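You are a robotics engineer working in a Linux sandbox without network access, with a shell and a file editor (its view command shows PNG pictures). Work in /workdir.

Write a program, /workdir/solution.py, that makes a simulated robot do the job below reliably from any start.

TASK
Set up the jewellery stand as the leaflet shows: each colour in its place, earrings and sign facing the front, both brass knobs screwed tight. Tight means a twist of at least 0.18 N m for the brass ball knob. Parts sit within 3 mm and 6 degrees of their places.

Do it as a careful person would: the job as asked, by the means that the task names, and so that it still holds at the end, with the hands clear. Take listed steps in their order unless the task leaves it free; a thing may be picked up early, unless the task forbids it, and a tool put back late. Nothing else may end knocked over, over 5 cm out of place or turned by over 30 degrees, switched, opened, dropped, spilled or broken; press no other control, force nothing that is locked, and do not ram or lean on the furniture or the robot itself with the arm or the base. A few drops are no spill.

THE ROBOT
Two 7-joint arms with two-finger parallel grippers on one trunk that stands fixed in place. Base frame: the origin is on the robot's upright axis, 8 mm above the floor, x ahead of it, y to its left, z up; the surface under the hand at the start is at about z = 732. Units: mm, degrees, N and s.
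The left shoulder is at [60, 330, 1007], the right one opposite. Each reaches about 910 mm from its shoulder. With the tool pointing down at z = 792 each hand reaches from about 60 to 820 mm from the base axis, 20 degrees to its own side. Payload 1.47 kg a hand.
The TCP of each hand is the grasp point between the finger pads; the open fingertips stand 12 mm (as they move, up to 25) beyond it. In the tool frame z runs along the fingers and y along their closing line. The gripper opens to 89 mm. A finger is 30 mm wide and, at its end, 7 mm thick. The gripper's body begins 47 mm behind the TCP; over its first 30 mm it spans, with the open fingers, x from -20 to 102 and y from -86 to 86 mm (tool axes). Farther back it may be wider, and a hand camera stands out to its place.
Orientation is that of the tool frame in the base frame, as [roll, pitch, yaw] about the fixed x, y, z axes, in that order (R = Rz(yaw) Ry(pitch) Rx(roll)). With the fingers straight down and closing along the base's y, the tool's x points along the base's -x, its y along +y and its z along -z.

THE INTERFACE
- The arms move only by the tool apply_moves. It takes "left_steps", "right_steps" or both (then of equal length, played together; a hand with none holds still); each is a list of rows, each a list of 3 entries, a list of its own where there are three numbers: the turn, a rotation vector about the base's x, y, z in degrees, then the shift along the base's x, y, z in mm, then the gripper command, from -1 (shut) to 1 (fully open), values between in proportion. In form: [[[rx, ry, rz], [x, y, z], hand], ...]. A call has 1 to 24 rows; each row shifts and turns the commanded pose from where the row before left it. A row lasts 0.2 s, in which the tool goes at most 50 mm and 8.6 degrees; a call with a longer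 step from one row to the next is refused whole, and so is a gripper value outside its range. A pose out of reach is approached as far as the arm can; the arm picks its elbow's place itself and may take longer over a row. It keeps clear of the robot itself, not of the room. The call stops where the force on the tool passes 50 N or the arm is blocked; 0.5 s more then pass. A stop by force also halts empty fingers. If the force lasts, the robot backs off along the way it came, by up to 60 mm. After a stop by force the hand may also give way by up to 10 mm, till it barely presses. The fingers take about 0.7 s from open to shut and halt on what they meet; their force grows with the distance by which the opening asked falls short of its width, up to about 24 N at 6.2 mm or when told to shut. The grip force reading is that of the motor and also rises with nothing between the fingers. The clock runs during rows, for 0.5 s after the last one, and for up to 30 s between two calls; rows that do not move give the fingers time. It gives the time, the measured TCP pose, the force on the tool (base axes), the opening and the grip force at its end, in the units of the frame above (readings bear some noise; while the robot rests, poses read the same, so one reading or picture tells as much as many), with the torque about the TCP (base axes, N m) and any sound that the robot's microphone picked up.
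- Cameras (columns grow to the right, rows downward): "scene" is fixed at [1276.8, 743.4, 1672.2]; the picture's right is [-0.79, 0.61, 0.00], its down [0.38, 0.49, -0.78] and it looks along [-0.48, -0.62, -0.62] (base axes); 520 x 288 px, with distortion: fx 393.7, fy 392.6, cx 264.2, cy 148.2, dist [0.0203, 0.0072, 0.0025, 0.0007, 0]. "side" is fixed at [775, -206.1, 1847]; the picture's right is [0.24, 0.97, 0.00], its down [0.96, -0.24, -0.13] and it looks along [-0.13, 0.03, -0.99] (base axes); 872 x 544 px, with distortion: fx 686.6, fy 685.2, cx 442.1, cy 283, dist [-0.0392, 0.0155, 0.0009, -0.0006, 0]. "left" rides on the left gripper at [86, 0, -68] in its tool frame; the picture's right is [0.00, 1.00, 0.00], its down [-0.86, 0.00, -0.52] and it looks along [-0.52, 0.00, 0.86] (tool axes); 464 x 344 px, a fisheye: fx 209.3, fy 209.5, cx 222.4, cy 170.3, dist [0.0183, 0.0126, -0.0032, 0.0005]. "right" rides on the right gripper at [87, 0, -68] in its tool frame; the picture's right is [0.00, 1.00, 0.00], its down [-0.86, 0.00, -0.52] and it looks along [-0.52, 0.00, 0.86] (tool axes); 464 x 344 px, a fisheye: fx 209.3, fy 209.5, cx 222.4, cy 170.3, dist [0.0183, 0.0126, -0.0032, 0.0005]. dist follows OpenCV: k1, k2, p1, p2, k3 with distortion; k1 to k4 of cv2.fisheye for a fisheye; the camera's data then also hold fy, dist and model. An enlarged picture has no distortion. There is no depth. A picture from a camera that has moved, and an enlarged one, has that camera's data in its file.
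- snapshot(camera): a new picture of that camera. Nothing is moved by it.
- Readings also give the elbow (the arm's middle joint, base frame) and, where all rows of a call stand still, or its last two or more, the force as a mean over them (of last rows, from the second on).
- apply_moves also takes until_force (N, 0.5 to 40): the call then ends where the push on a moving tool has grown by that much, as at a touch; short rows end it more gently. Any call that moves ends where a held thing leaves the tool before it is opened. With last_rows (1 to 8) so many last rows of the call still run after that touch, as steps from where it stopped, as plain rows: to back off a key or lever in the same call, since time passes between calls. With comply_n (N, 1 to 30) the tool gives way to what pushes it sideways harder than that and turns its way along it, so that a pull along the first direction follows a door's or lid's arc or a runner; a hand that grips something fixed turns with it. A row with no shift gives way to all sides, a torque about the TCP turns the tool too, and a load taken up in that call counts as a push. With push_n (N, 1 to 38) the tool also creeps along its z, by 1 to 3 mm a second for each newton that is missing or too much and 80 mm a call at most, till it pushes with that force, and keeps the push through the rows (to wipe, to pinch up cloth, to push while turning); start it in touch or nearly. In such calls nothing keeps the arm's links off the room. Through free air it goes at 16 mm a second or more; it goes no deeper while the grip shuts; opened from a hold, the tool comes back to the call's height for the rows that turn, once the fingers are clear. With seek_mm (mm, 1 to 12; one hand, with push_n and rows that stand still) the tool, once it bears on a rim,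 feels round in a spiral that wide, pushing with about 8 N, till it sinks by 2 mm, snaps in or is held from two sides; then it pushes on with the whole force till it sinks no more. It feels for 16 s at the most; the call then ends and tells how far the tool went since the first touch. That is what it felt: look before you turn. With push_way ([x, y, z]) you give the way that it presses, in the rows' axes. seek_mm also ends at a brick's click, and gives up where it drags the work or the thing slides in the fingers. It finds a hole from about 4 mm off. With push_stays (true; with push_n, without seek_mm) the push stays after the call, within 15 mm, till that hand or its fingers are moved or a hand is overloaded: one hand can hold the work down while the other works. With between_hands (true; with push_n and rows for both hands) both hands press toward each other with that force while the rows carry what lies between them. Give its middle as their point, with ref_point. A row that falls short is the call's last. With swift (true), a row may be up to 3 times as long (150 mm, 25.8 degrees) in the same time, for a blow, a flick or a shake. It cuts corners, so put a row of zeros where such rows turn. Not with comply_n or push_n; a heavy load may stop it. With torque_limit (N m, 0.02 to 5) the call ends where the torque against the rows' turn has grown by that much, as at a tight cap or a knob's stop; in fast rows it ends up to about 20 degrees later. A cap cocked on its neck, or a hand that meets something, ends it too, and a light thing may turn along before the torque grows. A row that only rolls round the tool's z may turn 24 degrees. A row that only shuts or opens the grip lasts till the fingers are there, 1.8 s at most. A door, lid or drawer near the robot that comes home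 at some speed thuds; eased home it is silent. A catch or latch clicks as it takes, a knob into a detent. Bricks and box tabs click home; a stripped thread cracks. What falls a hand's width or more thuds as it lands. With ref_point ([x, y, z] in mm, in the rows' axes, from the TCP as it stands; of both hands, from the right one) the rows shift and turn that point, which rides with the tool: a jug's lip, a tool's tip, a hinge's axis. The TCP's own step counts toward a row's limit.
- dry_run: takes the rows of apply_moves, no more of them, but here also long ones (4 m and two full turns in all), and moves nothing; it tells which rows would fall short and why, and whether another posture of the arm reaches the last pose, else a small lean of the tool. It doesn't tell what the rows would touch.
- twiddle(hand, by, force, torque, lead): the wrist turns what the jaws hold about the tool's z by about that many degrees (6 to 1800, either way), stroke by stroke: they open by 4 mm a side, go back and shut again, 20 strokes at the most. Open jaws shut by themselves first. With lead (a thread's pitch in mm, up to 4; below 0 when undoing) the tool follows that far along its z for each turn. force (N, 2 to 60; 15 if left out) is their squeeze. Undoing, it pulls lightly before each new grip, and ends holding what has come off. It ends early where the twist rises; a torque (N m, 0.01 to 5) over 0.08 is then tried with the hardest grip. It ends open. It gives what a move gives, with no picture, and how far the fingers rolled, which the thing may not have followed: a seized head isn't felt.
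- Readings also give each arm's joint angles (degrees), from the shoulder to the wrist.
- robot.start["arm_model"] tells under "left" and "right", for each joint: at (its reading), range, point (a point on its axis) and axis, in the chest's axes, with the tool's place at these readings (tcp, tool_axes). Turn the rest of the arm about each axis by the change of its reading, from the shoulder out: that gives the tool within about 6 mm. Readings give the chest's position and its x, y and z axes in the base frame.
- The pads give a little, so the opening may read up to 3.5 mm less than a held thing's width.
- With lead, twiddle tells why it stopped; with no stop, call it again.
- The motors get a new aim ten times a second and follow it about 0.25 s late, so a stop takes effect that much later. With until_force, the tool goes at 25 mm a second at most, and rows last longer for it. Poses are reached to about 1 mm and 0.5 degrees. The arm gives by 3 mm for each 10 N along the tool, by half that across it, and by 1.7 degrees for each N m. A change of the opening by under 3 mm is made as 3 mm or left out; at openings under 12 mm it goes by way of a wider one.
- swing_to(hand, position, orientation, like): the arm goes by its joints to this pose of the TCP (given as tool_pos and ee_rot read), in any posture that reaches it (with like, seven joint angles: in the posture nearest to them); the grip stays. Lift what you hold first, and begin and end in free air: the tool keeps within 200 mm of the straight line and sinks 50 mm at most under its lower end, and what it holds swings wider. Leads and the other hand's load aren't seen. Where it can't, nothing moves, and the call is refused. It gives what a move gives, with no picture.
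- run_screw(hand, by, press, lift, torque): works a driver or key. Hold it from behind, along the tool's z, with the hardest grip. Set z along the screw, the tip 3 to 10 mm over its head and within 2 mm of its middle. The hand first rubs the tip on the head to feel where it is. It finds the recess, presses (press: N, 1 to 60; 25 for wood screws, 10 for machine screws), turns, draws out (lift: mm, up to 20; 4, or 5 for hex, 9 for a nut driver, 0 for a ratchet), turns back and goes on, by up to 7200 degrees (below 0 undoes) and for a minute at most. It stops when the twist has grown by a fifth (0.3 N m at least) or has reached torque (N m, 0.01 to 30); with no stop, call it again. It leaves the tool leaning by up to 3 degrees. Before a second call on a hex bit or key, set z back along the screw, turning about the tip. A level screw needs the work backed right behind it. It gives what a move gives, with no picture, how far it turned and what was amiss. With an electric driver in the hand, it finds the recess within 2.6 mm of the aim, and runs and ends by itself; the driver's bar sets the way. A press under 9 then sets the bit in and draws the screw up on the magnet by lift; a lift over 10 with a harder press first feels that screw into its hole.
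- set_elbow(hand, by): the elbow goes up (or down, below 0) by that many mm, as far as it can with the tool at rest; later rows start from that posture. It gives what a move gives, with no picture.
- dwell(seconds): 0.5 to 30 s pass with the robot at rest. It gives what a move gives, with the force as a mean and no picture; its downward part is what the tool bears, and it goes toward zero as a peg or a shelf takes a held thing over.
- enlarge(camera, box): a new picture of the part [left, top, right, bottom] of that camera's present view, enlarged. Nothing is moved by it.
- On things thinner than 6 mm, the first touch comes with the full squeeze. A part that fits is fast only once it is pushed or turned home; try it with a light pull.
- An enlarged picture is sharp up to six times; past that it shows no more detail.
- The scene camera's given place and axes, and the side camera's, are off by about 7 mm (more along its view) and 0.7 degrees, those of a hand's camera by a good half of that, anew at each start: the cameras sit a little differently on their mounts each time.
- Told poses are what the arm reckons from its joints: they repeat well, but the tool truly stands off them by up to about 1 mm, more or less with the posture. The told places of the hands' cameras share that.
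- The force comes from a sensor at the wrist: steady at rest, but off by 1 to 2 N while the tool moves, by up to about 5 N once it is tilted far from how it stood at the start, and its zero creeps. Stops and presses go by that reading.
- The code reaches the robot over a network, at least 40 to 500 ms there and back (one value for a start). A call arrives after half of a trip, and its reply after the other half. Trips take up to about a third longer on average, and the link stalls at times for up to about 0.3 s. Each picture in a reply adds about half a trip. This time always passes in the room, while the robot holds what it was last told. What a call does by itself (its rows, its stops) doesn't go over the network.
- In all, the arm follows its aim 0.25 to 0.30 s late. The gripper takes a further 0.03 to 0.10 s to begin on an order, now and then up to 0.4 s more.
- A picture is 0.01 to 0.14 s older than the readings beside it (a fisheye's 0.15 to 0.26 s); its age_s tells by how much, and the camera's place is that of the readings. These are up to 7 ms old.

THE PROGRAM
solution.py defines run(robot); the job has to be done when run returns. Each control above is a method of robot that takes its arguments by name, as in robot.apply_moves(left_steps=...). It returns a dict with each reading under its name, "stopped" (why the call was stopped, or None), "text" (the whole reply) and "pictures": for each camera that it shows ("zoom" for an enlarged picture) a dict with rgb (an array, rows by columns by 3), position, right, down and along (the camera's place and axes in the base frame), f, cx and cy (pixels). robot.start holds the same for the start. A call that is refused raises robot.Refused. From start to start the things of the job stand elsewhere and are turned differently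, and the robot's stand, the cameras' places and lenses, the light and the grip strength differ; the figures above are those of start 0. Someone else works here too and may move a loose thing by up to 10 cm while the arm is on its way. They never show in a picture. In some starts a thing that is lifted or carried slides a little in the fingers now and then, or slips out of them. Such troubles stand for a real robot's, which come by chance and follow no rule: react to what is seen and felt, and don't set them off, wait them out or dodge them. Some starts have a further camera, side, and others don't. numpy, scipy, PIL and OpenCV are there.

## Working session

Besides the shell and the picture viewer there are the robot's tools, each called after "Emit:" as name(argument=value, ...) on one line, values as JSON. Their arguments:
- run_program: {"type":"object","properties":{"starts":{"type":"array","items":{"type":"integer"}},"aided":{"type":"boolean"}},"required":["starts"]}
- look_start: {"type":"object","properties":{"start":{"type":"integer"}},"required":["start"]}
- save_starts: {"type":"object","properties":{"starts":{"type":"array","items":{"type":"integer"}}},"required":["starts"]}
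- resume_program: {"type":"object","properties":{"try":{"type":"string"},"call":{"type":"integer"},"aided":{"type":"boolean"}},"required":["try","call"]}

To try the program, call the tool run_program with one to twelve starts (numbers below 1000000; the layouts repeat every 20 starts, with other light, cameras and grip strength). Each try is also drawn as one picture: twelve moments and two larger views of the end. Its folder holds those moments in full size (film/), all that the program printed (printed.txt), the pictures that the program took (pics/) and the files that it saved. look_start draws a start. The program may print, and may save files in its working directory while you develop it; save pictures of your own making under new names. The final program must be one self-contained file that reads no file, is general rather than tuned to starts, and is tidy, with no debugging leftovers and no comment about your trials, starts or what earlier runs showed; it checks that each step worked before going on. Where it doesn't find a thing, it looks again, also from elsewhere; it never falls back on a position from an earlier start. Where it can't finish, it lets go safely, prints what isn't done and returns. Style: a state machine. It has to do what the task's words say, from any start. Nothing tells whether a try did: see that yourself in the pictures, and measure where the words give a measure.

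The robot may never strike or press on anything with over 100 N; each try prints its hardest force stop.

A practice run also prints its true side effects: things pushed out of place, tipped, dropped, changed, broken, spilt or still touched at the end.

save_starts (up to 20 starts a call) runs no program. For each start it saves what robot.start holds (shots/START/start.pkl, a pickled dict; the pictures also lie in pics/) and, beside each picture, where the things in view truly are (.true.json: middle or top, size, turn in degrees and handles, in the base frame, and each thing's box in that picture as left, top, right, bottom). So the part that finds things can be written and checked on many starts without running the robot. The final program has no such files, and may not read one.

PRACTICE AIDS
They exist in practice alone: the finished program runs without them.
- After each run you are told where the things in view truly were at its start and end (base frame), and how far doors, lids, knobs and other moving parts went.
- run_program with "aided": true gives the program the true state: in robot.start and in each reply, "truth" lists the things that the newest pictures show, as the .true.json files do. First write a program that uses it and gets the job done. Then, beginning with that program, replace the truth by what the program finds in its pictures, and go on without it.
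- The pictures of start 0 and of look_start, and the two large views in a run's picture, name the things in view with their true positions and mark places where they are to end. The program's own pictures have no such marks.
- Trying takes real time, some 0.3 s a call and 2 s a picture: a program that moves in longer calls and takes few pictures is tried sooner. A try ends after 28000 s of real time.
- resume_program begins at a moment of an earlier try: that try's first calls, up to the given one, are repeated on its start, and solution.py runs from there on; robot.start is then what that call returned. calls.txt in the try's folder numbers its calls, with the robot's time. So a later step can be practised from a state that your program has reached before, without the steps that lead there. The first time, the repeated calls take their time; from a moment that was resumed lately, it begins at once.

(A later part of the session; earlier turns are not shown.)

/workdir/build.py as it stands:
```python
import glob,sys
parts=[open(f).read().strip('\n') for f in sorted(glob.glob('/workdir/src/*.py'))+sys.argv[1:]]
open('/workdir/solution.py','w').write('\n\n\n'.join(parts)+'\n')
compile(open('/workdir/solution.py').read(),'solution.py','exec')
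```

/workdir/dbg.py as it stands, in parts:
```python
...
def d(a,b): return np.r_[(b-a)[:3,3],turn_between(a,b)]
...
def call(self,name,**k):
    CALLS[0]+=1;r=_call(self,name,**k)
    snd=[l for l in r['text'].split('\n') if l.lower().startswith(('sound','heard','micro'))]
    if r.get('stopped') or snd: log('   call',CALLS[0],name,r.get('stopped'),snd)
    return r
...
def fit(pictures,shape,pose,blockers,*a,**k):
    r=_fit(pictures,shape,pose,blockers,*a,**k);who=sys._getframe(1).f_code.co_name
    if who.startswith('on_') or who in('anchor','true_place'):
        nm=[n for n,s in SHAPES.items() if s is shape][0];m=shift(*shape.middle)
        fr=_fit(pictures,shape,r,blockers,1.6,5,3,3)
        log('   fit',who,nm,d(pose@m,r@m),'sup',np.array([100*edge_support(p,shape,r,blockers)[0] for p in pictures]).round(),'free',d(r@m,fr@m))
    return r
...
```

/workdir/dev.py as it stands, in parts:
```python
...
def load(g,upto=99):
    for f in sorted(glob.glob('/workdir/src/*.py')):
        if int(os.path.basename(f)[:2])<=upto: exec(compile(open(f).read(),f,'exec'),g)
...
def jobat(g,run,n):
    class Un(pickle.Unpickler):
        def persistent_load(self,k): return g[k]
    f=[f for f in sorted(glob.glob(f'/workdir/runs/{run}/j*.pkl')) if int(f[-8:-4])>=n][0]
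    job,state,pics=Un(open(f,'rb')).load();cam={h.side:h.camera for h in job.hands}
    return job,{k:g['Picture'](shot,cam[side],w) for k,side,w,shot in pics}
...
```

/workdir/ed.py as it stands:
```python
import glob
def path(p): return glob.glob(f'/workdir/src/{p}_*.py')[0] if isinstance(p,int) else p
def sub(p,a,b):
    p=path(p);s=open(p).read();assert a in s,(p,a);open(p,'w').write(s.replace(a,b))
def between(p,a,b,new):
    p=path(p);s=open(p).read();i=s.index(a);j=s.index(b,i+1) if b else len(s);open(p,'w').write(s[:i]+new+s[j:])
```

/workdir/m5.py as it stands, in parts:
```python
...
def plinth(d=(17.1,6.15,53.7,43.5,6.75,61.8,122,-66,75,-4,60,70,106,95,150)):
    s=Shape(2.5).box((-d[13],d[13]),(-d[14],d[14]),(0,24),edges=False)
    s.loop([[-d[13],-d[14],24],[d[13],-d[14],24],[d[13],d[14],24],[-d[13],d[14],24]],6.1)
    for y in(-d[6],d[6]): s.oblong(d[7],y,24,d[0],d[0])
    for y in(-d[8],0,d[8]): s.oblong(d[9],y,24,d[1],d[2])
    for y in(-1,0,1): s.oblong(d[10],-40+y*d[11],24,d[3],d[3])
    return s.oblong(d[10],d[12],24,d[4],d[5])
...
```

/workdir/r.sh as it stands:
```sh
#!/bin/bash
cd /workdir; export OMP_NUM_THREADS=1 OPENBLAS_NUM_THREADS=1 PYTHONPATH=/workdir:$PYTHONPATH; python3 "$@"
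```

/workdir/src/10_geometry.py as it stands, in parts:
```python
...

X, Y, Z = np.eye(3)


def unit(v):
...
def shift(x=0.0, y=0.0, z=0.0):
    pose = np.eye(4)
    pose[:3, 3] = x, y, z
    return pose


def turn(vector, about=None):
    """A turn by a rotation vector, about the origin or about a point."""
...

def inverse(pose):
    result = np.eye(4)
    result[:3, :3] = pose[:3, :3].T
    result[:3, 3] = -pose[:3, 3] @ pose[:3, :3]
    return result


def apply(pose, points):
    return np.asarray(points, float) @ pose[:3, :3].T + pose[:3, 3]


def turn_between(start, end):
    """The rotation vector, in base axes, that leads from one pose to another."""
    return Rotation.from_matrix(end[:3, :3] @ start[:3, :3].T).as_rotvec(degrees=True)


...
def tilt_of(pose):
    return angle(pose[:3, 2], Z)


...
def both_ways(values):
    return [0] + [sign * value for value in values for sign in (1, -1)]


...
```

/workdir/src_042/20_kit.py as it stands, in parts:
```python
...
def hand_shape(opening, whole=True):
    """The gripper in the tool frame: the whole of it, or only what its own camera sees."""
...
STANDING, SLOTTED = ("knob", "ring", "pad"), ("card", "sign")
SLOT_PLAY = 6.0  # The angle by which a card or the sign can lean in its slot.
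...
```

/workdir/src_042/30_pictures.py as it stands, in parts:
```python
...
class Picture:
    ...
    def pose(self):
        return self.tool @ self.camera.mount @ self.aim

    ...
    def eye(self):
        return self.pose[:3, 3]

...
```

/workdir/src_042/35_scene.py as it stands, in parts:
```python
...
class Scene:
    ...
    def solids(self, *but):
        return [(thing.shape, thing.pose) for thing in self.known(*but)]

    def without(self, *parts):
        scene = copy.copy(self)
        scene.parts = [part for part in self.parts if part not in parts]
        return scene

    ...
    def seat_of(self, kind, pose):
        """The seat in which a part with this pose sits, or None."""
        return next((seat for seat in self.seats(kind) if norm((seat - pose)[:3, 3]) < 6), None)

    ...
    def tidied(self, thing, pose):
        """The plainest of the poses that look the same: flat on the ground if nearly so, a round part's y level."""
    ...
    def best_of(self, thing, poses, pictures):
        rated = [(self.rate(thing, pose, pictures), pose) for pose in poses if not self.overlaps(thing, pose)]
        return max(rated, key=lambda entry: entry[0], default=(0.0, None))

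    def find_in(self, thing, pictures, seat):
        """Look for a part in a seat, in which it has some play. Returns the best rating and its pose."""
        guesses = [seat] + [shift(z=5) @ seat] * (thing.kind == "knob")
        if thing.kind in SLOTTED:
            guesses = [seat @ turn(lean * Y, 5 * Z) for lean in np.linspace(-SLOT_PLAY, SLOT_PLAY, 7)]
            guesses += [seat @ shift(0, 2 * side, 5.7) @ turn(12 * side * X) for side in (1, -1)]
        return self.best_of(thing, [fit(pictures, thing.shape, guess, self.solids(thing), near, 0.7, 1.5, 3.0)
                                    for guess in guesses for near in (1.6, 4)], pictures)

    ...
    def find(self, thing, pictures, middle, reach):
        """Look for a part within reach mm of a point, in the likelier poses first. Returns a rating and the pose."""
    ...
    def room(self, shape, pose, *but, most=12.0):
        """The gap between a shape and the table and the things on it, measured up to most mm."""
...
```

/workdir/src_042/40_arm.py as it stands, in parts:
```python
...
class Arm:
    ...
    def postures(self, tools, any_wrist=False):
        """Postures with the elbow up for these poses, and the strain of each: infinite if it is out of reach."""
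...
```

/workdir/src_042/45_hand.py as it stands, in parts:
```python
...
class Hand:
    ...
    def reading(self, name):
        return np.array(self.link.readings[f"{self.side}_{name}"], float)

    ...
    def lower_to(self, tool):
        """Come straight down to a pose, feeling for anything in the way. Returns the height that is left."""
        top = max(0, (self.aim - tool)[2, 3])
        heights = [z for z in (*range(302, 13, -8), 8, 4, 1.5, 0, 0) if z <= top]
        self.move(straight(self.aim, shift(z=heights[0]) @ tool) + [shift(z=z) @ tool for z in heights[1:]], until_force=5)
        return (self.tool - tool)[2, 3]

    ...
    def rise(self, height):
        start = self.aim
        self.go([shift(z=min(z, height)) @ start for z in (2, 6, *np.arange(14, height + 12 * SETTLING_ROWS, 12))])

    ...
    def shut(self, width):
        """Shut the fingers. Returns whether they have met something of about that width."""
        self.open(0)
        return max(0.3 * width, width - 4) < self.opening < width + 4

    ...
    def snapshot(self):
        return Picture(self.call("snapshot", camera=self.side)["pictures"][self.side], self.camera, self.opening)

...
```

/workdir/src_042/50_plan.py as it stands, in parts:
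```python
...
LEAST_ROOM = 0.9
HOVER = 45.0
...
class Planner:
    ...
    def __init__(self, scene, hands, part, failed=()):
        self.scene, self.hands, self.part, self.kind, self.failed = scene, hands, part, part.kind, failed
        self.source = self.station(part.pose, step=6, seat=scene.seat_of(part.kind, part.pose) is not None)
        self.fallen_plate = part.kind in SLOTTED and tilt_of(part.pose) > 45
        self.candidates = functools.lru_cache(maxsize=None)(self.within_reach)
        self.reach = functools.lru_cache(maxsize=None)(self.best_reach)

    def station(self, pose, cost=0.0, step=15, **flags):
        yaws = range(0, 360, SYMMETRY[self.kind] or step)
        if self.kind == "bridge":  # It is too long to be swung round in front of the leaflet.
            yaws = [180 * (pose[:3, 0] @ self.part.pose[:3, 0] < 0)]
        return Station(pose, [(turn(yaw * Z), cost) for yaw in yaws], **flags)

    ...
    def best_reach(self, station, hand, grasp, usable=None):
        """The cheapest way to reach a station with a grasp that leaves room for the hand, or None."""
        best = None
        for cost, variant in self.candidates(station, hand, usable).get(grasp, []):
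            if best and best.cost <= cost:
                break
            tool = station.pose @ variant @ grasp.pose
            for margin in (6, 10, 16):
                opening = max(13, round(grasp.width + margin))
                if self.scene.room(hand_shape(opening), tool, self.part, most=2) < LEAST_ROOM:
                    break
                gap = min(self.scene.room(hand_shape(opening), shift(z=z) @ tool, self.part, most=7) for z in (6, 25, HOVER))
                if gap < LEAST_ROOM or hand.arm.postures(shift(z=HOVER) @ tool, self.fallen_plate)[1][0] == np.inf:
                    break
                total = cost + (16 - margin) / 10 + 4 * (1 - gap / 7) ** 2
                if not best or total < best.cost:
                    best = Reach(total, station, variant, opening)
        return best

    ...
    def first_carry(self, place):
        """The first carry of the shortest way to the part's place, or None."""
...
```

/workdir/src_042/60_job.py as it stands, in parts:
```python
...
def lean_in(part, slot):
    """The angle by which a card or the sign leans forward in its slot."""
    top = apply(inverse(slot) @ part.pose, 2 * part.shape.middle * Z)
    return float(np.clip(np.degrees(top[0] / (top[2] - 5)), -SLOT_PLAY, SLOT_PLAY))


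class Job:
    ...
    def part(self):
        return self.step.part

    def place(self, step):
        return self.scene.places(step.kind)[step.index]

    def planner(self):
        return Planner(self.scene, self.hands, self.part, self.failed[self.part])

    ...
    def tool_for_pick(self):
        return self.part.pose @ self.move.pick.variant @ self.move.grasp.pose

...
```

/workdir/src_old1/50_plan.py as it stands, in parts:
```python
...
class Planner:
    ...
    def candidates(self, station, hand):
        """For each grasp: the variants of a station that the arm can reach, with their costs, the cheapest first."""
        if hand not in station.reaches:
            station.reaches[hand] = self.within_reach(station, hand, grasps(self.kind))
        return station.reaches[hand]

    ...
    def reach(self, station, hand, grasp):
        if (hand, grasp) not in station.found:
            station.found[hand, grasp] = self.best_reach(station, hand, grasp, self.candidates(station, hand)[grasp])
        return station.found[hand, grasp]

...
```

View /workdir/v/a.png

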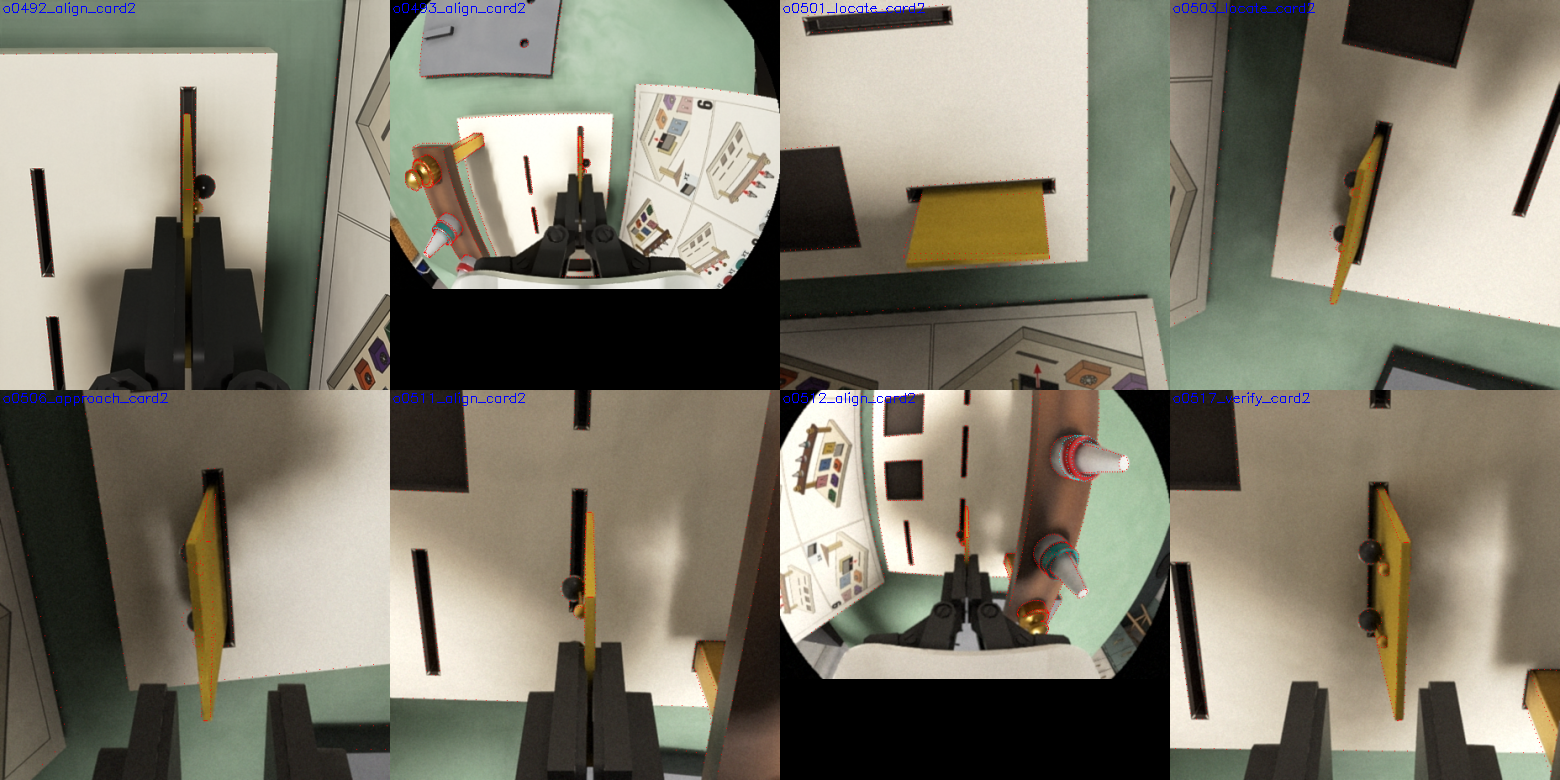

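```bash
cd /workdir && cat > x.py <<'E'
RESUME=('042_start71',506)
STOP=lambda job,name:True
def AFTER(job):
    h=job.hand
    def show(tag):
        f=h.reading('force');r=h.link.call('snapshot',camera='scene')
        print(tag,d(job.T,h.tool),f,h.opening,[(t['name'][:6],[v for k,v in t.items() if k not in('name','box','size')]) for t in r['truth'] if any(k in t['name'] for k in('yellow','plinth'))])
    job.T=job.tool_for_pick();print(job.part.middle,turn_between(job.scene.plinth.pose,job.part.pose))
    show('at');h.lower_to(job.T);show('low');h.snapshot();h.shut(2.4);show('shut');h.rise(6);show('up');h.rise(16);show('up')
E
python3 build.py dbg.py x.py
```

```text
(no output)
```

Emit:
resume_program(try="042_start71", call=506, aided=true)

```text
start 71: the program ran to its end; ended at 1218 s after 10 calls; force stops 0; side effects: jw card2 is still touched; picture: runs/043_start71/film.png
truly, at the start (base frame, mm): cream display plinth middle [641.0, -117.0, 742.0], turned -106.0 degrees; square brass post middle [488.0, -549.0, 789.0], turned 67.0 degrees; square brass post middle [512.0, -494.0, 789.0], turned 67.0 degrees; walnut bridge middle [652.0, -495.0, 760.0], turned 67.0 degrees; grey ring cone middle [431.0, -443.0, 740.0], turned 55.0 degrees; wide gold ring middle [740.0, 142.0, 750.0], turned 75.0 degrees; pink earring card middle [714.0, 290.0, 767.0], turned 75.0 degrees; green brooch pad middle [819.0, 186.0, 758.0], turned 48.0 degrees; grey ring cone middle [414.0, -500.0, 740.0], turned 9.0 degrees; wide red ring middle [754.0, 193.0, 750.0], turned 75.0 degrees; blue earring card middle [669.0, 120.0, 767.0], turned 75.0 degrees; purple brooch pad middle [846.0, 252.0, 758.0], turned 75.0 degrees; grey ring cone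 middle [515.0, -282.0, 740.0], turned -133.0 degrees; wide teal ring middle [727.0, 92.0, 750.0], turned 75.0 degrees; yellow earring card middle [692.0, 205.0, 767.0], turned 75.0 degrees; orange brooch pad middle [802.0, 88.0, 758.0], turned 75.0 degrees
truly, at the end (base frame, mm): cream display plinth middle [639.0, -115.0, 742.0], turned -108.0 degrees; square brass post middle [739.0, -19.0, 795.0], turned 161.0 degrees; square brass post middle [665.0, -252.0, 795.0], turned 70.0 degrees; walnut bridge middle [702.0, -134.0, 832.0], turned 73.0 degrees; grey ring cone middle [721.0, -75.0, 856.0], turned 102.0 degrees; wide gold ring middle [722.0, -76.0, 853.0], turned 93.0 degrees; pink earring card middle [714.0, 290.0, 767.0], turned 75.0 degrees; green brooch pad middle [819.0, 186.0, 758.0], turned 48.0 degrees; grey ring cone middle [702.0, -134.0, 856.0], turned 154.0 degrees; wide red ring middle [702.0, -134.0, 853.0], turned 21.0 degrees; blue earring card middle [669.0, 120.0, 767.0], turned 75.0 degrees; purple brooch pad middle [846.0, 252.0, 758.0], turned 75.0 degrees; grey ring cone middle [684.0, -193.0, 856.0], turned -63.0 degrees; wide teal ring middle [684.0, -194.0, 853.0], turned 29.0 degrees; yellow earring card middle [547.0, -199.0, 795.0], turned -112.0 degrees; orange brooch pad middle [802.0, 88.0, 758.0], turned 75.0 degrees
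[ 546.8 -199.8  772.3] [-1.5 -4.8 -5.2]
at [-0.   0.8 45.2 -0.3  0.2  1.3] [0.4 0.4 0.3] 17.7 [('cream ', [[641.0, -117.0, 742.0], -106.0, 0, [730.0, 754.0]]), ('yellow', [[547.0, -200.0, 772.0], -106.0, 9, [740.0, 805.0]])]
low [ 0.1  0.  -0.1 -0.1 -0.1  0. ] [0.4 0.3 0.3] 17.7 [('cream ', [[641.0, -117.0, 742.0], -106.0, 0, [730.0, 754.0]]), ('yellow', [[547.0, -200.0, 772.0], -106.0, 9, [740.0, 805.0]])]
shut [ 1.8 -0.8  0.1 -0.2 -0.5  1.3] [ 4.3 -0.3  0.4] 4.0 [('cream ', [[641.0, -117.0, 742.0], -106.0, 0, [730.0, 754.0]]), ('yellow', [[548.0, -200.0, 773.0], -107.0, 5, [741.0, 805.0]])]
up [-0.6  1.3  1.2  0.2  0.   1.5] [ 3.6  3.4 -8.3] 3.1 [('cream ', [[639.0, -115.0, 742.0], -108.0, 0, [730.0, 754.0]]), ('yellow', [[545.0, -198.0, 774.0], -109.0, 4, [742.0, 807.0]])]
up [ 0.1 -0.1 21.9 -0.1 -0.2  0. ] [0.4 0.6 0. ] 2.5 [('cream ', [[639.0, -115.0, 742.0], -108.0, 0, [730.0, 754.0]]), ('yellow', [[547.0, -199.0, 795.0], -112.0, 5, [762.0, 827.0]])]
tilts ca5
real 17 s, cpu 1 s, 97 MB
```

```bash
cd /workdir && : > x.py && cat > /tmp/e.py <<'E'
from ed import *
between(10,'def inverse(pose):','def apply','')
sub(10,'X, Y, Z = np.eye(3)\n','X, Y, Z = np.eye(3)\ninverse = np.linalg.inv\n')
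sub(50,'''        self.fallen_plate =''','''        self.loose_card = self.kind == "card" and self.source.seat
        if self.loose_card:  # Closing fingers can take the lean out of it.
            lean = np.degrees(np.arcsin(part.pose[2, 0]))
            self.source.variants = [(turn(share * lean * Y, 5 * Z), (1 - share) * abs(lean) / 3) for share in (1, 0.5, 0)]
        self.fallen_plate =''')
between(50,'        best = None\n        for cost, variant','                total = cost','''        best, scene = None, self.scene if self.loose_card and station is self.source else self.scene.without(self.part)
        for cost, variant in self.candidates(station, hand, usable).get(grasp, []):
            if best and best.cost <= cost:
                break
            tool = station.pose @ variant @ grasp.pose
            for margin in (6, 10, 16):
                opening = max(13, round(grasp.width + margin))
                if self.scene.room(hand_shape(opening), tool, self.part, most=2) < LEAST_ROOM:
                    break
                gap = min(scene.room(hand_shape(opening), shift(z=z) @ tool, most=7) for z in (4, 25, HOVER))
                if gap < LEAST_ROOM or hand.arm.postures(shift(z=HOVER) @ tool, self.fallen_plate)[1][0] == np.inf:
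                    continue
''')
sub(35,'''            guesses = [seat @ turn(lean * Y, 5 * Z) for lean in np.linspace(-SLOT_PLAY, SLOT_PLAY, 7)]
''','''            guesses = [seat @ turn(lean * Y, 5 * Z) for lean in both_ways((2, 4, SLOT_PLAY, 1.5 * SLOT_PLAY))]
''')
sub(35,'''        return self.best_of(thing, [fit(pictures, thing.shape, guess, self.solids(thing), near, 0.7, 1.5, 3.0)
''','''        spin = 0.7 if thing.kind in SLOTTED else 3.0
        return self.best_of(thing, [fit(pictures, thing.shape, guess, self.solids(thing), near, 0.7, 1.5, spin)
''')
E
PYTHONPATH=. python3 /tmp/e.py; cat > m35.py <<'E'
from dev import *
load(globals())
job,pics=jobat(globals(),sys.argv[1],int(sys.argv[2]));sc=job.scene;t=job.part
P=list(pics.values())[-2:]
s,p=sc.find(t,P,t.middle,25);print(s,d(sc.plinth.pose,t.pose),d(sc.plinth.pose,p),tilt_of(p));t.pose=sc.tidied(t,p)
Pl=job.planner();print(lean_in(t,sc.seat_of('card',t.pose)))
for h in job.hands:
    c=Pl.candidates(Pl.source,h,None);print(h.side,len(c),sum(Pl.reach(Pl.source,h,g) is not None for g in c))
t0=time.time();m=Pl.first_carry(job.place(job.step))
print(time.time()-t0,m and (m.hand.side,m.cost,m.put.station.goal,m.pick.opening,tilt_of(t.pose@m.pick.variant)))
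E
./r.sh m35.py 042_start78 422; ./r.sh m35.py 042_start71 503
```

```text
0.0 [-75.22 248.86   5.     0.46   0.62  -0.42] [-76.31 248.12   5.    -0.    -0.    -0.03] 0.0010530483747437907
-1.1040292211939215e-13
left 310 237
right 140 71
0.2868928909301758 ('right', np.float64(2.2763787170894196), True, 18, 2.7119915265078892e-05)
0.8293313521656679 [-89.81 -84.57  11.01  -1.49  -4.79  -4.14] [-86.84 -85.4   11.49  -2.7   -8.87  -0.02] 9.278705867347114
6.0
left 194 186
right 324 313
1.6277873516082764 ('right', np.float64(5.035615840570477), True, 18, 4.639900626840931)
```

```bash
cd /workdir && wc -l src/*.py && cat x.py && df -h . | tail -1 && cat src/35_scene.py
```

```text
   221 src/10_geometry.py
   214 src/20_kit.py
   314 src/30_pictures.py
   354 src/35_scene.py
    94 src/40_arm.py
   295 src/45_hand.py
   398 src/50_plan.py
   118 src/55_look.py
   398 src/60_job.py
  2406 total
/dev/vda        252G   12G   70G  15% /
# ---------------------------------------------------------------------------
# The scene: where things are, and how they are found in pictures
# ---------------------------------------------------------------------------

SURE, LIKELY, FAINT = 0.6, 0.45, 0.3


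@dataclass(eq=False)
class Thing:
    kind: str
    colour: str
    pose: np.ndarray = None

    @property
    def shape(self):
        return SHAPES[self.kind]

    @property
    def middle(self):
        return apply(self.pose, self.shape.middle)

    def __str__(self):
        return f"{self.colour} {self.kind}"


def centred(shape, orientation, point):
    """The pose with that orientation that has the shape's middle at the point."""
    return shift(*(point - apply(orientation, shape.middle))) @ orientation


@functools.lru_cache(maxsize=None)
def attitudes(kind, leaning):
    """The orientations in which to look for a part: those in which it rests, or all that there are."""
    def round_trip(period, step):
        return np.linspace(0, period, max(1, round(period / step)), endpoint=False)

    if leaning:
        return [turn(yaw * Z) @ turn(tilt * Y) @ turn(spin * Z) for tilt in range(10, 180, 20)
                for yaw in round_trip(360, 20 / np.sin(np.radians(tilt))) for spin in round_trip(SYMMETRY[kind], 22)]
    step = np.clip(np.degrees(4 / SHAPES[kind].radius), 4, 20)
    return [turn(yaw * Z) @ turn(tilt * Y) for tilt, period in RESTS[kind] for yaw in round_trip(period, step)]


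class Scene:
    def __init__(self):
        self.table = NOMINAL_TABLE
        self.fixed = {kind: Thing(kind, "grey" if "tray" in kind else "cream") for kind in (*BOARDS, "leaflet")}
        self.plinth, self.leaflet = self.fixed["plinth"], self.fixed["leaflet"]
        self.boards = [self.fixed[kind] for kind in BOARDS]
        kinds = {"post": ["gold"] * 2, "bridge": ["walnut"], "knob": ["gold"] * 2, "cone": ["grey"] * 3,
                 **LEAFLET_COLOURS, "sign": ["black"]}
        self.parts = [Thing(kind, colour) for kind, colours in kinds.items() for colour in colours]

    def known(self, *but):
        return [t for t in (*self.fixed.values(), *self.parts) if t.pose is not None and t not in but]

    def solids(self, *but):
        return [(thing.shape, thing.pose) for thing in self.known(*but)]

    def without(self, *parts):
        scene = copy.copy(self)
        scene.parts = [part for part in self.parts if part not in parts]
        return scene

    @property
    def row(self):
        """The plinth's frame, turned round if need be so that its x points away from the robot."""
        return self.plinth.pose @ turn(180 * Z * (self.plinth.pose[0, 0] < 0))

    def places(self, kind):
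        """The poses in which the stand holds parts of a kind."""
        return [self.plinth.pose @ shift(*place) for place in PLACES[kind]]

    def is_built_in(self, part):
        return part.pose is not None and any(norm((place - part.pose)[:3, 3]) < 7 for place in self.places(part.kind))

    def borne(self, kind, place):
        """Whether the part that bears a place on the stand is there already."""
        return FITS[kind][0] == "plinth" or any(
            part.kind == FITS[kind][0] and self.is_built_in(part)
            and part.shape.distance(apply(inverse(part.pose), place[None, :3, 3]))[0] < 7 for part in self.parts)

    def tray_of(self, kind):
        return self.fixed["frame tray" if kind in ("post", "bridge", "knob", "cone") else "jewellery tray"]

    def tray_seats(self, kind):
        """The poses in which their tray holds parts of a kind."""
        return [self.tray_of(kind).pose @ shift(*place) for place in TRAY_SEATS.get(kind, ())]

    def seats(self, kind):
        """All the poses in which a tray or the stand can hold a part. A card also fits into the sign's slot."""
        return self.tray_seats(kind) + self.places(kind) + self.places("sign") * (kind == "card")

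    def seat_of(self, kind, pose):
        """The seat in which a part with this pose sits, or None."""
        return next((seat for seat in self.seats(kind) if norm((seat - pose)[:3, 3]) < 6), None)

    def ground(self, points):
        """The height of the table, tray or plinth under each point."""
        heights = np.full(len(points), self.table)
        for board in self.known(self.leaflet, *self.parts):
            local = apply(inverse(board.pose), points)
            for corners in board.shape.corners:
                over = ((local > corners.min(0)) & (local < corners.max(0)))[:, :2].all(1)
                heights[over] = board.pose[2, 3] + corners[:, 2].max()
        return heights

    def board_under(self, pose):
        return next((board for board in self.boards
                     if (np.abs(apply(inverse(board.pose), pose[:3, 3])) < board.shape.half_size)[:2].all()), None)

    def gap_below(self, shape, pose):
        points = apply(pose, np.vstack([shape.cloud, shape.points]))
        return float((points[:, 2] - self.ground(points)).min())

    def landings(self, shape, orientation, picture, ray):
        """The poses along a line of sight in which a shape touches the table, a tray or the plinth."""
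        lowest = self.table - apply(centred(shape, orientation, np.zeros(3)), shape.cloud)[:, 2].min()
        poses = [centred(shape, orientation, picture.at_height(ray, lowest + level))
                 for level in np.arange(0, PLINTH_TOP + 1, 2)]
        return [pose for pose in poses if abs(self.gap_below(shape, pose)) < 1.5] or poses[:1]

    def tidied(self, thing, pose):
        """The plainest of the poses that look the same: flat on the ground if nearly so, a round part's y level."""
        shape = thing.shape
        if thing.kind in ("ring", "bridge") and pose[2, 2] < 0:
            pose = pose @ turn(180 * Y, shape.middle)
        if tilt_of(pose) < 60 / shape.radius and thing.kind in STANDING:
            pose = turn(swing(pose[:3, 2], Z), apply(pose, shape.middle)) @ pose
        seat = self.seat_of(thing.kind, pose)
        height = self.gap_below(shape, pose) if seat is None else (pose - seat)[2, 3]
        if abs(height) < 2.4:
            pose = shift(z=-height) @ pose
        if SYMMETRY[thing.kind]:
            return pose
        board = min(self.boards, key=lambda b: b.shape.distance(apply(inverse(b.pose), pose[None, :3, 3]))[0])
        level = np.cross(Z, pose[:3, 2]) if tilt_of(pose) > 8 else board.pose[:3, 1]
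        return pose @ turn((heading(level @ pose[:3, :3]) - 90) * Z)

    def rate(self, thing, pose, pictures):
        """How well the pictures bear out that a thing has this pose (0 to 1)."""
        solids = self.solids(thing)
        scores, weights = np.transpose([likeness(p, thing.shape, thing.colour, pose, solids) for p in pictures])
        return float(scores @ weights / max(weights.sum(), 0.5))

    def overlaps(self, thing, pose):
        points = apply(pose, thing.shape.middle + 0.8 * (thing.shape.points - thing.shape.middle))
        return any((shape.distance(apply(inverse(place), points)) < 0).mean() > 0.3
                   for shape, place in self.solids(thing, *self.boards))

    def find_fixed(self, thing, pictures, middle, reach, yaws):
        """Look for the plinth, a tray or the leaflet. Returns how well the best pose is borne out, and that pose."""
        shape, guesses = thing.shape, []
        middle = np.array([*middle[:2], self.table + shape.middle[2]])
        for picture in pictures:
            finder = Finder(picture, middle, reach + shape.radius, 4.0)
            slid = [(*finder.slide(shape, thing.colour, centred(shape, turn(yaw * Z), middle), reach), yaw)
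                    for yaw in yaws]
            guesses += [centred(shape, turn(yaw * Z), picture.at_height(ray, middle[2]))
                        for _, ray, yaw in sorted(slid, key=lambda entry: -entry[0])[:2]]
        solids, rise = self.solids(thing), 20 if thing is self.plinth else 2
        poses = [fit(pictures, shape, guess, solids, 16, rise) for guess in guesses]
        if thing is self.plinth:
            poses += [pose @ turn(180 * Z) for pose in poses]

        def support(pose):
            scores, counts = np.transpose([edge_support(p, shape, fit([p], shape, pose, solids, 4, 10, 1), solids)
                                           for p in pictures])
            return float(scores @ counts / max(counts.sum(), 120))

        return max(((support(pose), pose) for pose in poses), key=lambda entry: entry[0])

    def find_leaflet(self, pictures):
        """Look for the leaflet, which stands between the robot and the plinth."""
        shape = self.leaflet.shape

        def support(pose, slack):
            scores, counts = np.transpose([edge_support(picture, shape, pose, [], slack) for picture in pictures])
            return float(scores @ counts / max(counts.sum(), 60))

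        guesses = [self.row @ shift(x, y) @ turn(yaw * Z) for x in range(-230, -110, 20)
                   for y in range(-120, 121, 30) for yaw in (-8, 0, 8)]
        guesses.sort(key=lambda pose: -support(pose, 8))
        poses = [fit(pictures, shape, guess, [], 16, 0.1) for guess in guesses[:8]]
        return max(((support(pose, 2), pose) for pose in poses), key=lambda entry: entry[0])

    def guesses(self, thing, picture, middle, reach, orientations, spots):
        """Scores and rough poses of a loose part that a picture may show within reach mm of a point."""
        shape, found = thing.shape, []
        middle, near = np.array([*middle[:2], self.table + TRAY_TOP]), max(18.0, 0.8 * shape.radius)
        finder = Finder(picture, middle, reach + shape.radius, max(1.0, shape.radius / 60),
                        self.solids(thing, *self.boards))
        for pixel in finder.spots(thing.colour, near, spots):
            point = picture.at_height(finder.view.ray(pixel), middle[2] + 5)
            slid = [(*finder.slide(shape, thing.colour, centred(shape, o, point), near), o) for o in orientations]
            slid.sort(key=lambda entry: -entry[0])
            least = 0.8 * slid[0][0]
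            for _ in range(3):
                found += slid[:1]
                slid = [entry for entry in slid if entry[0] > least and angle(entry[2][:3, 2], found[-1][2][:3, 2]) > 35]
        found.sort(key=lambda entry: -entry[0])
        distinct = [(score, ray, o) for rank, (score, ray, o) in enumerate(found)
                    if not any(angle(ray, other) < 0.7 and angle(o[:3, 2], p[:3, 2]) < 10 for _, other, p in found[:rank])]
        return [(score, pose) for score, ray, orientation in distinct[:8]
                for pose in self.landings(shape, orientation, picture, ray)]

    def best_of(self, thing, poses, pictures):
        rated = [(self.rate(thing, pose, pictures), pose) for pose in poses if not self.overlaps(thing, pose)]
        return max(rated, key=lambda entry: entry[0], default=(0.0, None))

    def find_in(self, thing, pictures, seat):
        """Look for a part in a seat, in which it has some play. Returns the best rating and its pose."""
        guesses = [seat] + [shift(z=5) @ seat] * (thing.kind == "knob")
        if thing.kind in SLOTTED:
            guesses = [seat @ turn(lean * Y, 5 * Z) for lean in both_ways((2, 4, SLOT_PLAY, 1.5 * SLOT_PLAY))]
            guesses += [seat @ shift(0, 2 * side, 5.7) @ turn(12 * side * X) for side in (1, -1)]
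        spin = 0.7 if thing.kind in SLOTTED else 3.0
        return self.best_of(thing, [fit(pictures, thing.shape, guess, self.solids(thing), near, 0.7, 1.5, spin)
                                    for guess in guesses for near in (1.6, 4)], pictures)

    def refind(self, thing, picture):
        """Rate a part where it was just seen, and correct its pose, though not along the line of sight."""
        spin, tilt = 3 if SYMMETRY[thing.kind] else 0.01, 0.3 if thing.kind in SLOTTED else 0.01
        pose = fit([picture], thing.shape, thing.pose, self.solids(thing), 2.5, 0.01, tilt, spin)
        sight = unit(picture.eye - thing.middle)
        along = (apply(pose, thing.shape.middle) - thing.middle) @ sight
        return self.rate(thing, pose, [picture]), shift(*-along * sight[:2]) @ pose

    def find_seated(self, thing, pictures, middle, reach):
        """Look for a part in the seats near a point. Returns the best rating and its pose."""
        return max((self.find_in(thing, pictures, seat) for seat in self.seats(thing.kind)
                    if norm((seat[:3, 3] - middle)[:2]) < reach and not self.overlaps(thing, seat)),
                   key=lambda entry: entry[0], default=(0.0, None))

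    def turned_round(self, thing, pictures):
        """Whether the pictures show a card or the sign facing the other way than its pose says."""
        rating = self.rate(thing, thing.pose, pictures)
        return SYMMETRY[thing.kind] == 360 and self.rate(thing, thing.pose @ turn(180 * Z), pictures) > 1.12 * rating

    def find_loose(self, thing, pictures, middle, reach, leaning=False):
        """Look for a part that rests, or leans on something, near a point. Returns the best rating and its pose."""
        spots, solids = 3 if leaning else 70 if thing.colour in ("grey", "black") else 8, self.solids(thing)
        guesses = [guess for picture in pictures
                   for guess in self.guesses(thing, picture, middle, reach, attitudes(thing.kind, leaning), spots)]
        guesses = [pose for _, pose in sorted(guesses, key=lambda entry: -entry[0])]
        level = [fit(pictures, thing.shape, pose, solids, 2.5, 0.7, 1.0) for pose in guesses[:12] if not leaning]
        tilted = [fit(pictures, thing.shape, pose, solids, 4, 3.0, 12.0) for pose in guesses[:12 if leaning else 3]]
        return self.best_of(thing, level + tilted, pictures)

    def find(self, thing, pictures, middle, reach):
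        """Look for a part within reach mm of a point, in the likelier poses first. Returns a rating and the pose."""
        best = self.find_seated(thing, pictures, middle, reach)
        for leaning, enough in ((False, LIKELY), (True, SURE)):
            if best[0] > enough:
                break
            score, pose = self.find_loose(thing, pictures, middle, reach, leaning)
            if score > best[0] + 0.04 * leaning:
                best = score, pose
        return best

    def room(self, shape, pose, *but, most=12.0):
        """The gap between a shape and the table and the things on it, measured up to most mm."""
        gap = min(most, apply(pose, shape.cloud)[:, 2].min() - self.table)
        for thing in self.known(*but):
            doubt = 4.0 * (thing is self.leaflet)
            if gap > -1:
                gap = gap_between((shape, pose), (thing.shape, thing.pose), gap + doubt) - doubt
        return gap

    def in_the_way(self, part, poses):
        """The other parts that a part would touch in any of these poses, except those that it is built onto."""
        return [other for other in self.known(part, *self.fixed.values())
                if (other.kind == part.kind or not self.is_built_in(other))
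                and any(gap_between((part.shape, pose), (other.shape, other.pose), 3) < 3 for pose in poses)]

    def overshadowed(self):
        """The low parts beside the plinth, which the finished frame would make hard to reach."""
        return [part for part in self.known(*self.fixed.values()) if not self.board_under(part.pose)
                and apply(part.pose, part.shape.cloud)[:, 2].max() < self.table + PLINTH_TOP + 1
                and gap_between((part.shape, part.pose), (self.plinth.shape, self.plinth.pose), 45) < 45]

    def room_for_balls(self, middles, radii, *but):
        """The same for each of several sets of balls."""
        points = middles.reshape(-1, 3)
        gaps = [points[:, 2] - self.table] + [
            thing.shape.distance(apply(inverse(thing.pose), points)) if thing.shape.radius > 50
            else norm(points - thing.middle) - thing.shape.radius for thing in self.known(*but)]
        return (np.min(gaps, axis=0).reshape(middles.shape[:2]) - radii).min(1)

    def anchor(self, board, pictures, *but):
        """Measure a board afresh and shift what lies on it along. Returns that shift, or None if the board is gone."""
        solids, rise = self.solids(board), 1 if board is self.plinth else 0.01
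        guess = shift(z=self.table - board.pose[2, 3]) @ board.pose

        def supports(pose):
            return [edge_support(picture, board.shape, pose, solids)[0] for picture in pictures]

        pose = max((fit(pictures, board.shape, guess, solids, reach, rise, spin=2) for reach in (1.6, 6)),
                   key=lambda pose: sum(supports(pose)))
        if max(supports(pose)) < LIKELY:
            return None
        return self.shift_board(board, pose @ inverse(board.pose), *but)

    def shift_board(self, board, change, *but):
        load = [part for part in self.known(*self.fixed.values(), *but) if self.board_under(part.pose) is board]
        for thing in (board, *load):
            thing.pose = change @ thing.pose
        return change

    def settle(self):
        """Put the plinth back on the table: the height at which a camera has seen it holds for that view alone."""
        self.shift_board(self.plinth, shift(z=self.table - self.plinth.pose[2, 3]))

    def true_place(self, kind, place, pictures):
        """A place on the stand, corrected for the play of the part that bears it."""
        bearer = FITS[kind][0]
        if bearer == "plinth":
            return place
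        drawn = min(self.places(bearer), key=lambda pose: norm((pose - place)[:3, 3]))
        solids = self.solids(*(part for part in self.parts if part.kind == bearer))
        return fit(pictures, SHAPES[bearer], drawn, solids, 1.6, 0.01, spin=0.5) @ inverse(drawn) @ place

    def calibrate(self, cameras, views, finger_views):
        """Measure how the cameras sit on the hands and how far the arms disagree, together with the plinth's place."""
        def unpack(values):
            """The change of the plinth's pose, and for each camera those of its mount and its bias."""
            return shift(*values[:3]) @ turn(values[3] * Z, self.plinth.middle), {
                camera: (shift(*own[:3]) @ turn(own[3:6]), own[6:]) for camera, own in zip(cameras, values[4:].reshape(2, 9))}

        def as_seen(view, values):
            """Where the plinth or the fingers would have to be to look the same without these changes."""
            change, of_cameras = unpack(values)
            (nudge, bias), eye = of_cameras[view.camera], view.pose
            pose = view.tool if view in finger_views else shift(*-bias) @ change @ self.plinth.pose
            return eye @ inverse(eye @ nudge) @ pose

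        sights = [(view, self.plinth.shape, functools.partial(as_seen, view), self.solids(self.plinth)) for view in views]
        sights += [(view, finger_shape(view.opening), functools.partial(as_seen, view), None) for view in finger_views]
        for reach in (6, 1.6):
            change, of_cameras = unpack(adjust(sights, [10, 10, 10, 2, *np.repeat([4, 0.6, 1] * 2, 3)], reach))
            for camera, (nudge, bias) in of_cameras.items():
                camera.mount, camera.bias = camera.mount @ nudge, camera.bias + bias
            self.plinth.pose = change @ self.plinth.pose
        self.table = self.plinth.pose[2, 3]
        for tray in self.boards[1:]:
            tray.pose[2, 3] = self.table
            tray.pose = fit(views, tray.shape, tray.pose, self.solids(tray), 10, 0.01)

    def balance_colours(self, picture):
        """Take the camera's colour cast from the nearer tray, which is plain grey."""
        tray = min(self.boards[1:], key=lambda board: norm(board.middle - picture.eye))
        points = apply(tray.pose, list(itertools.product(range(-90, 91, 10), range(-120, 121, 10), [TRAY_TOP])))
        grey = np.maximum(np.median(sample(picture.rgb, picture.project(points)[None])[0], axis=0), 1)
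        picture.camera.gains = np.float32(grey[1] / grey)
```

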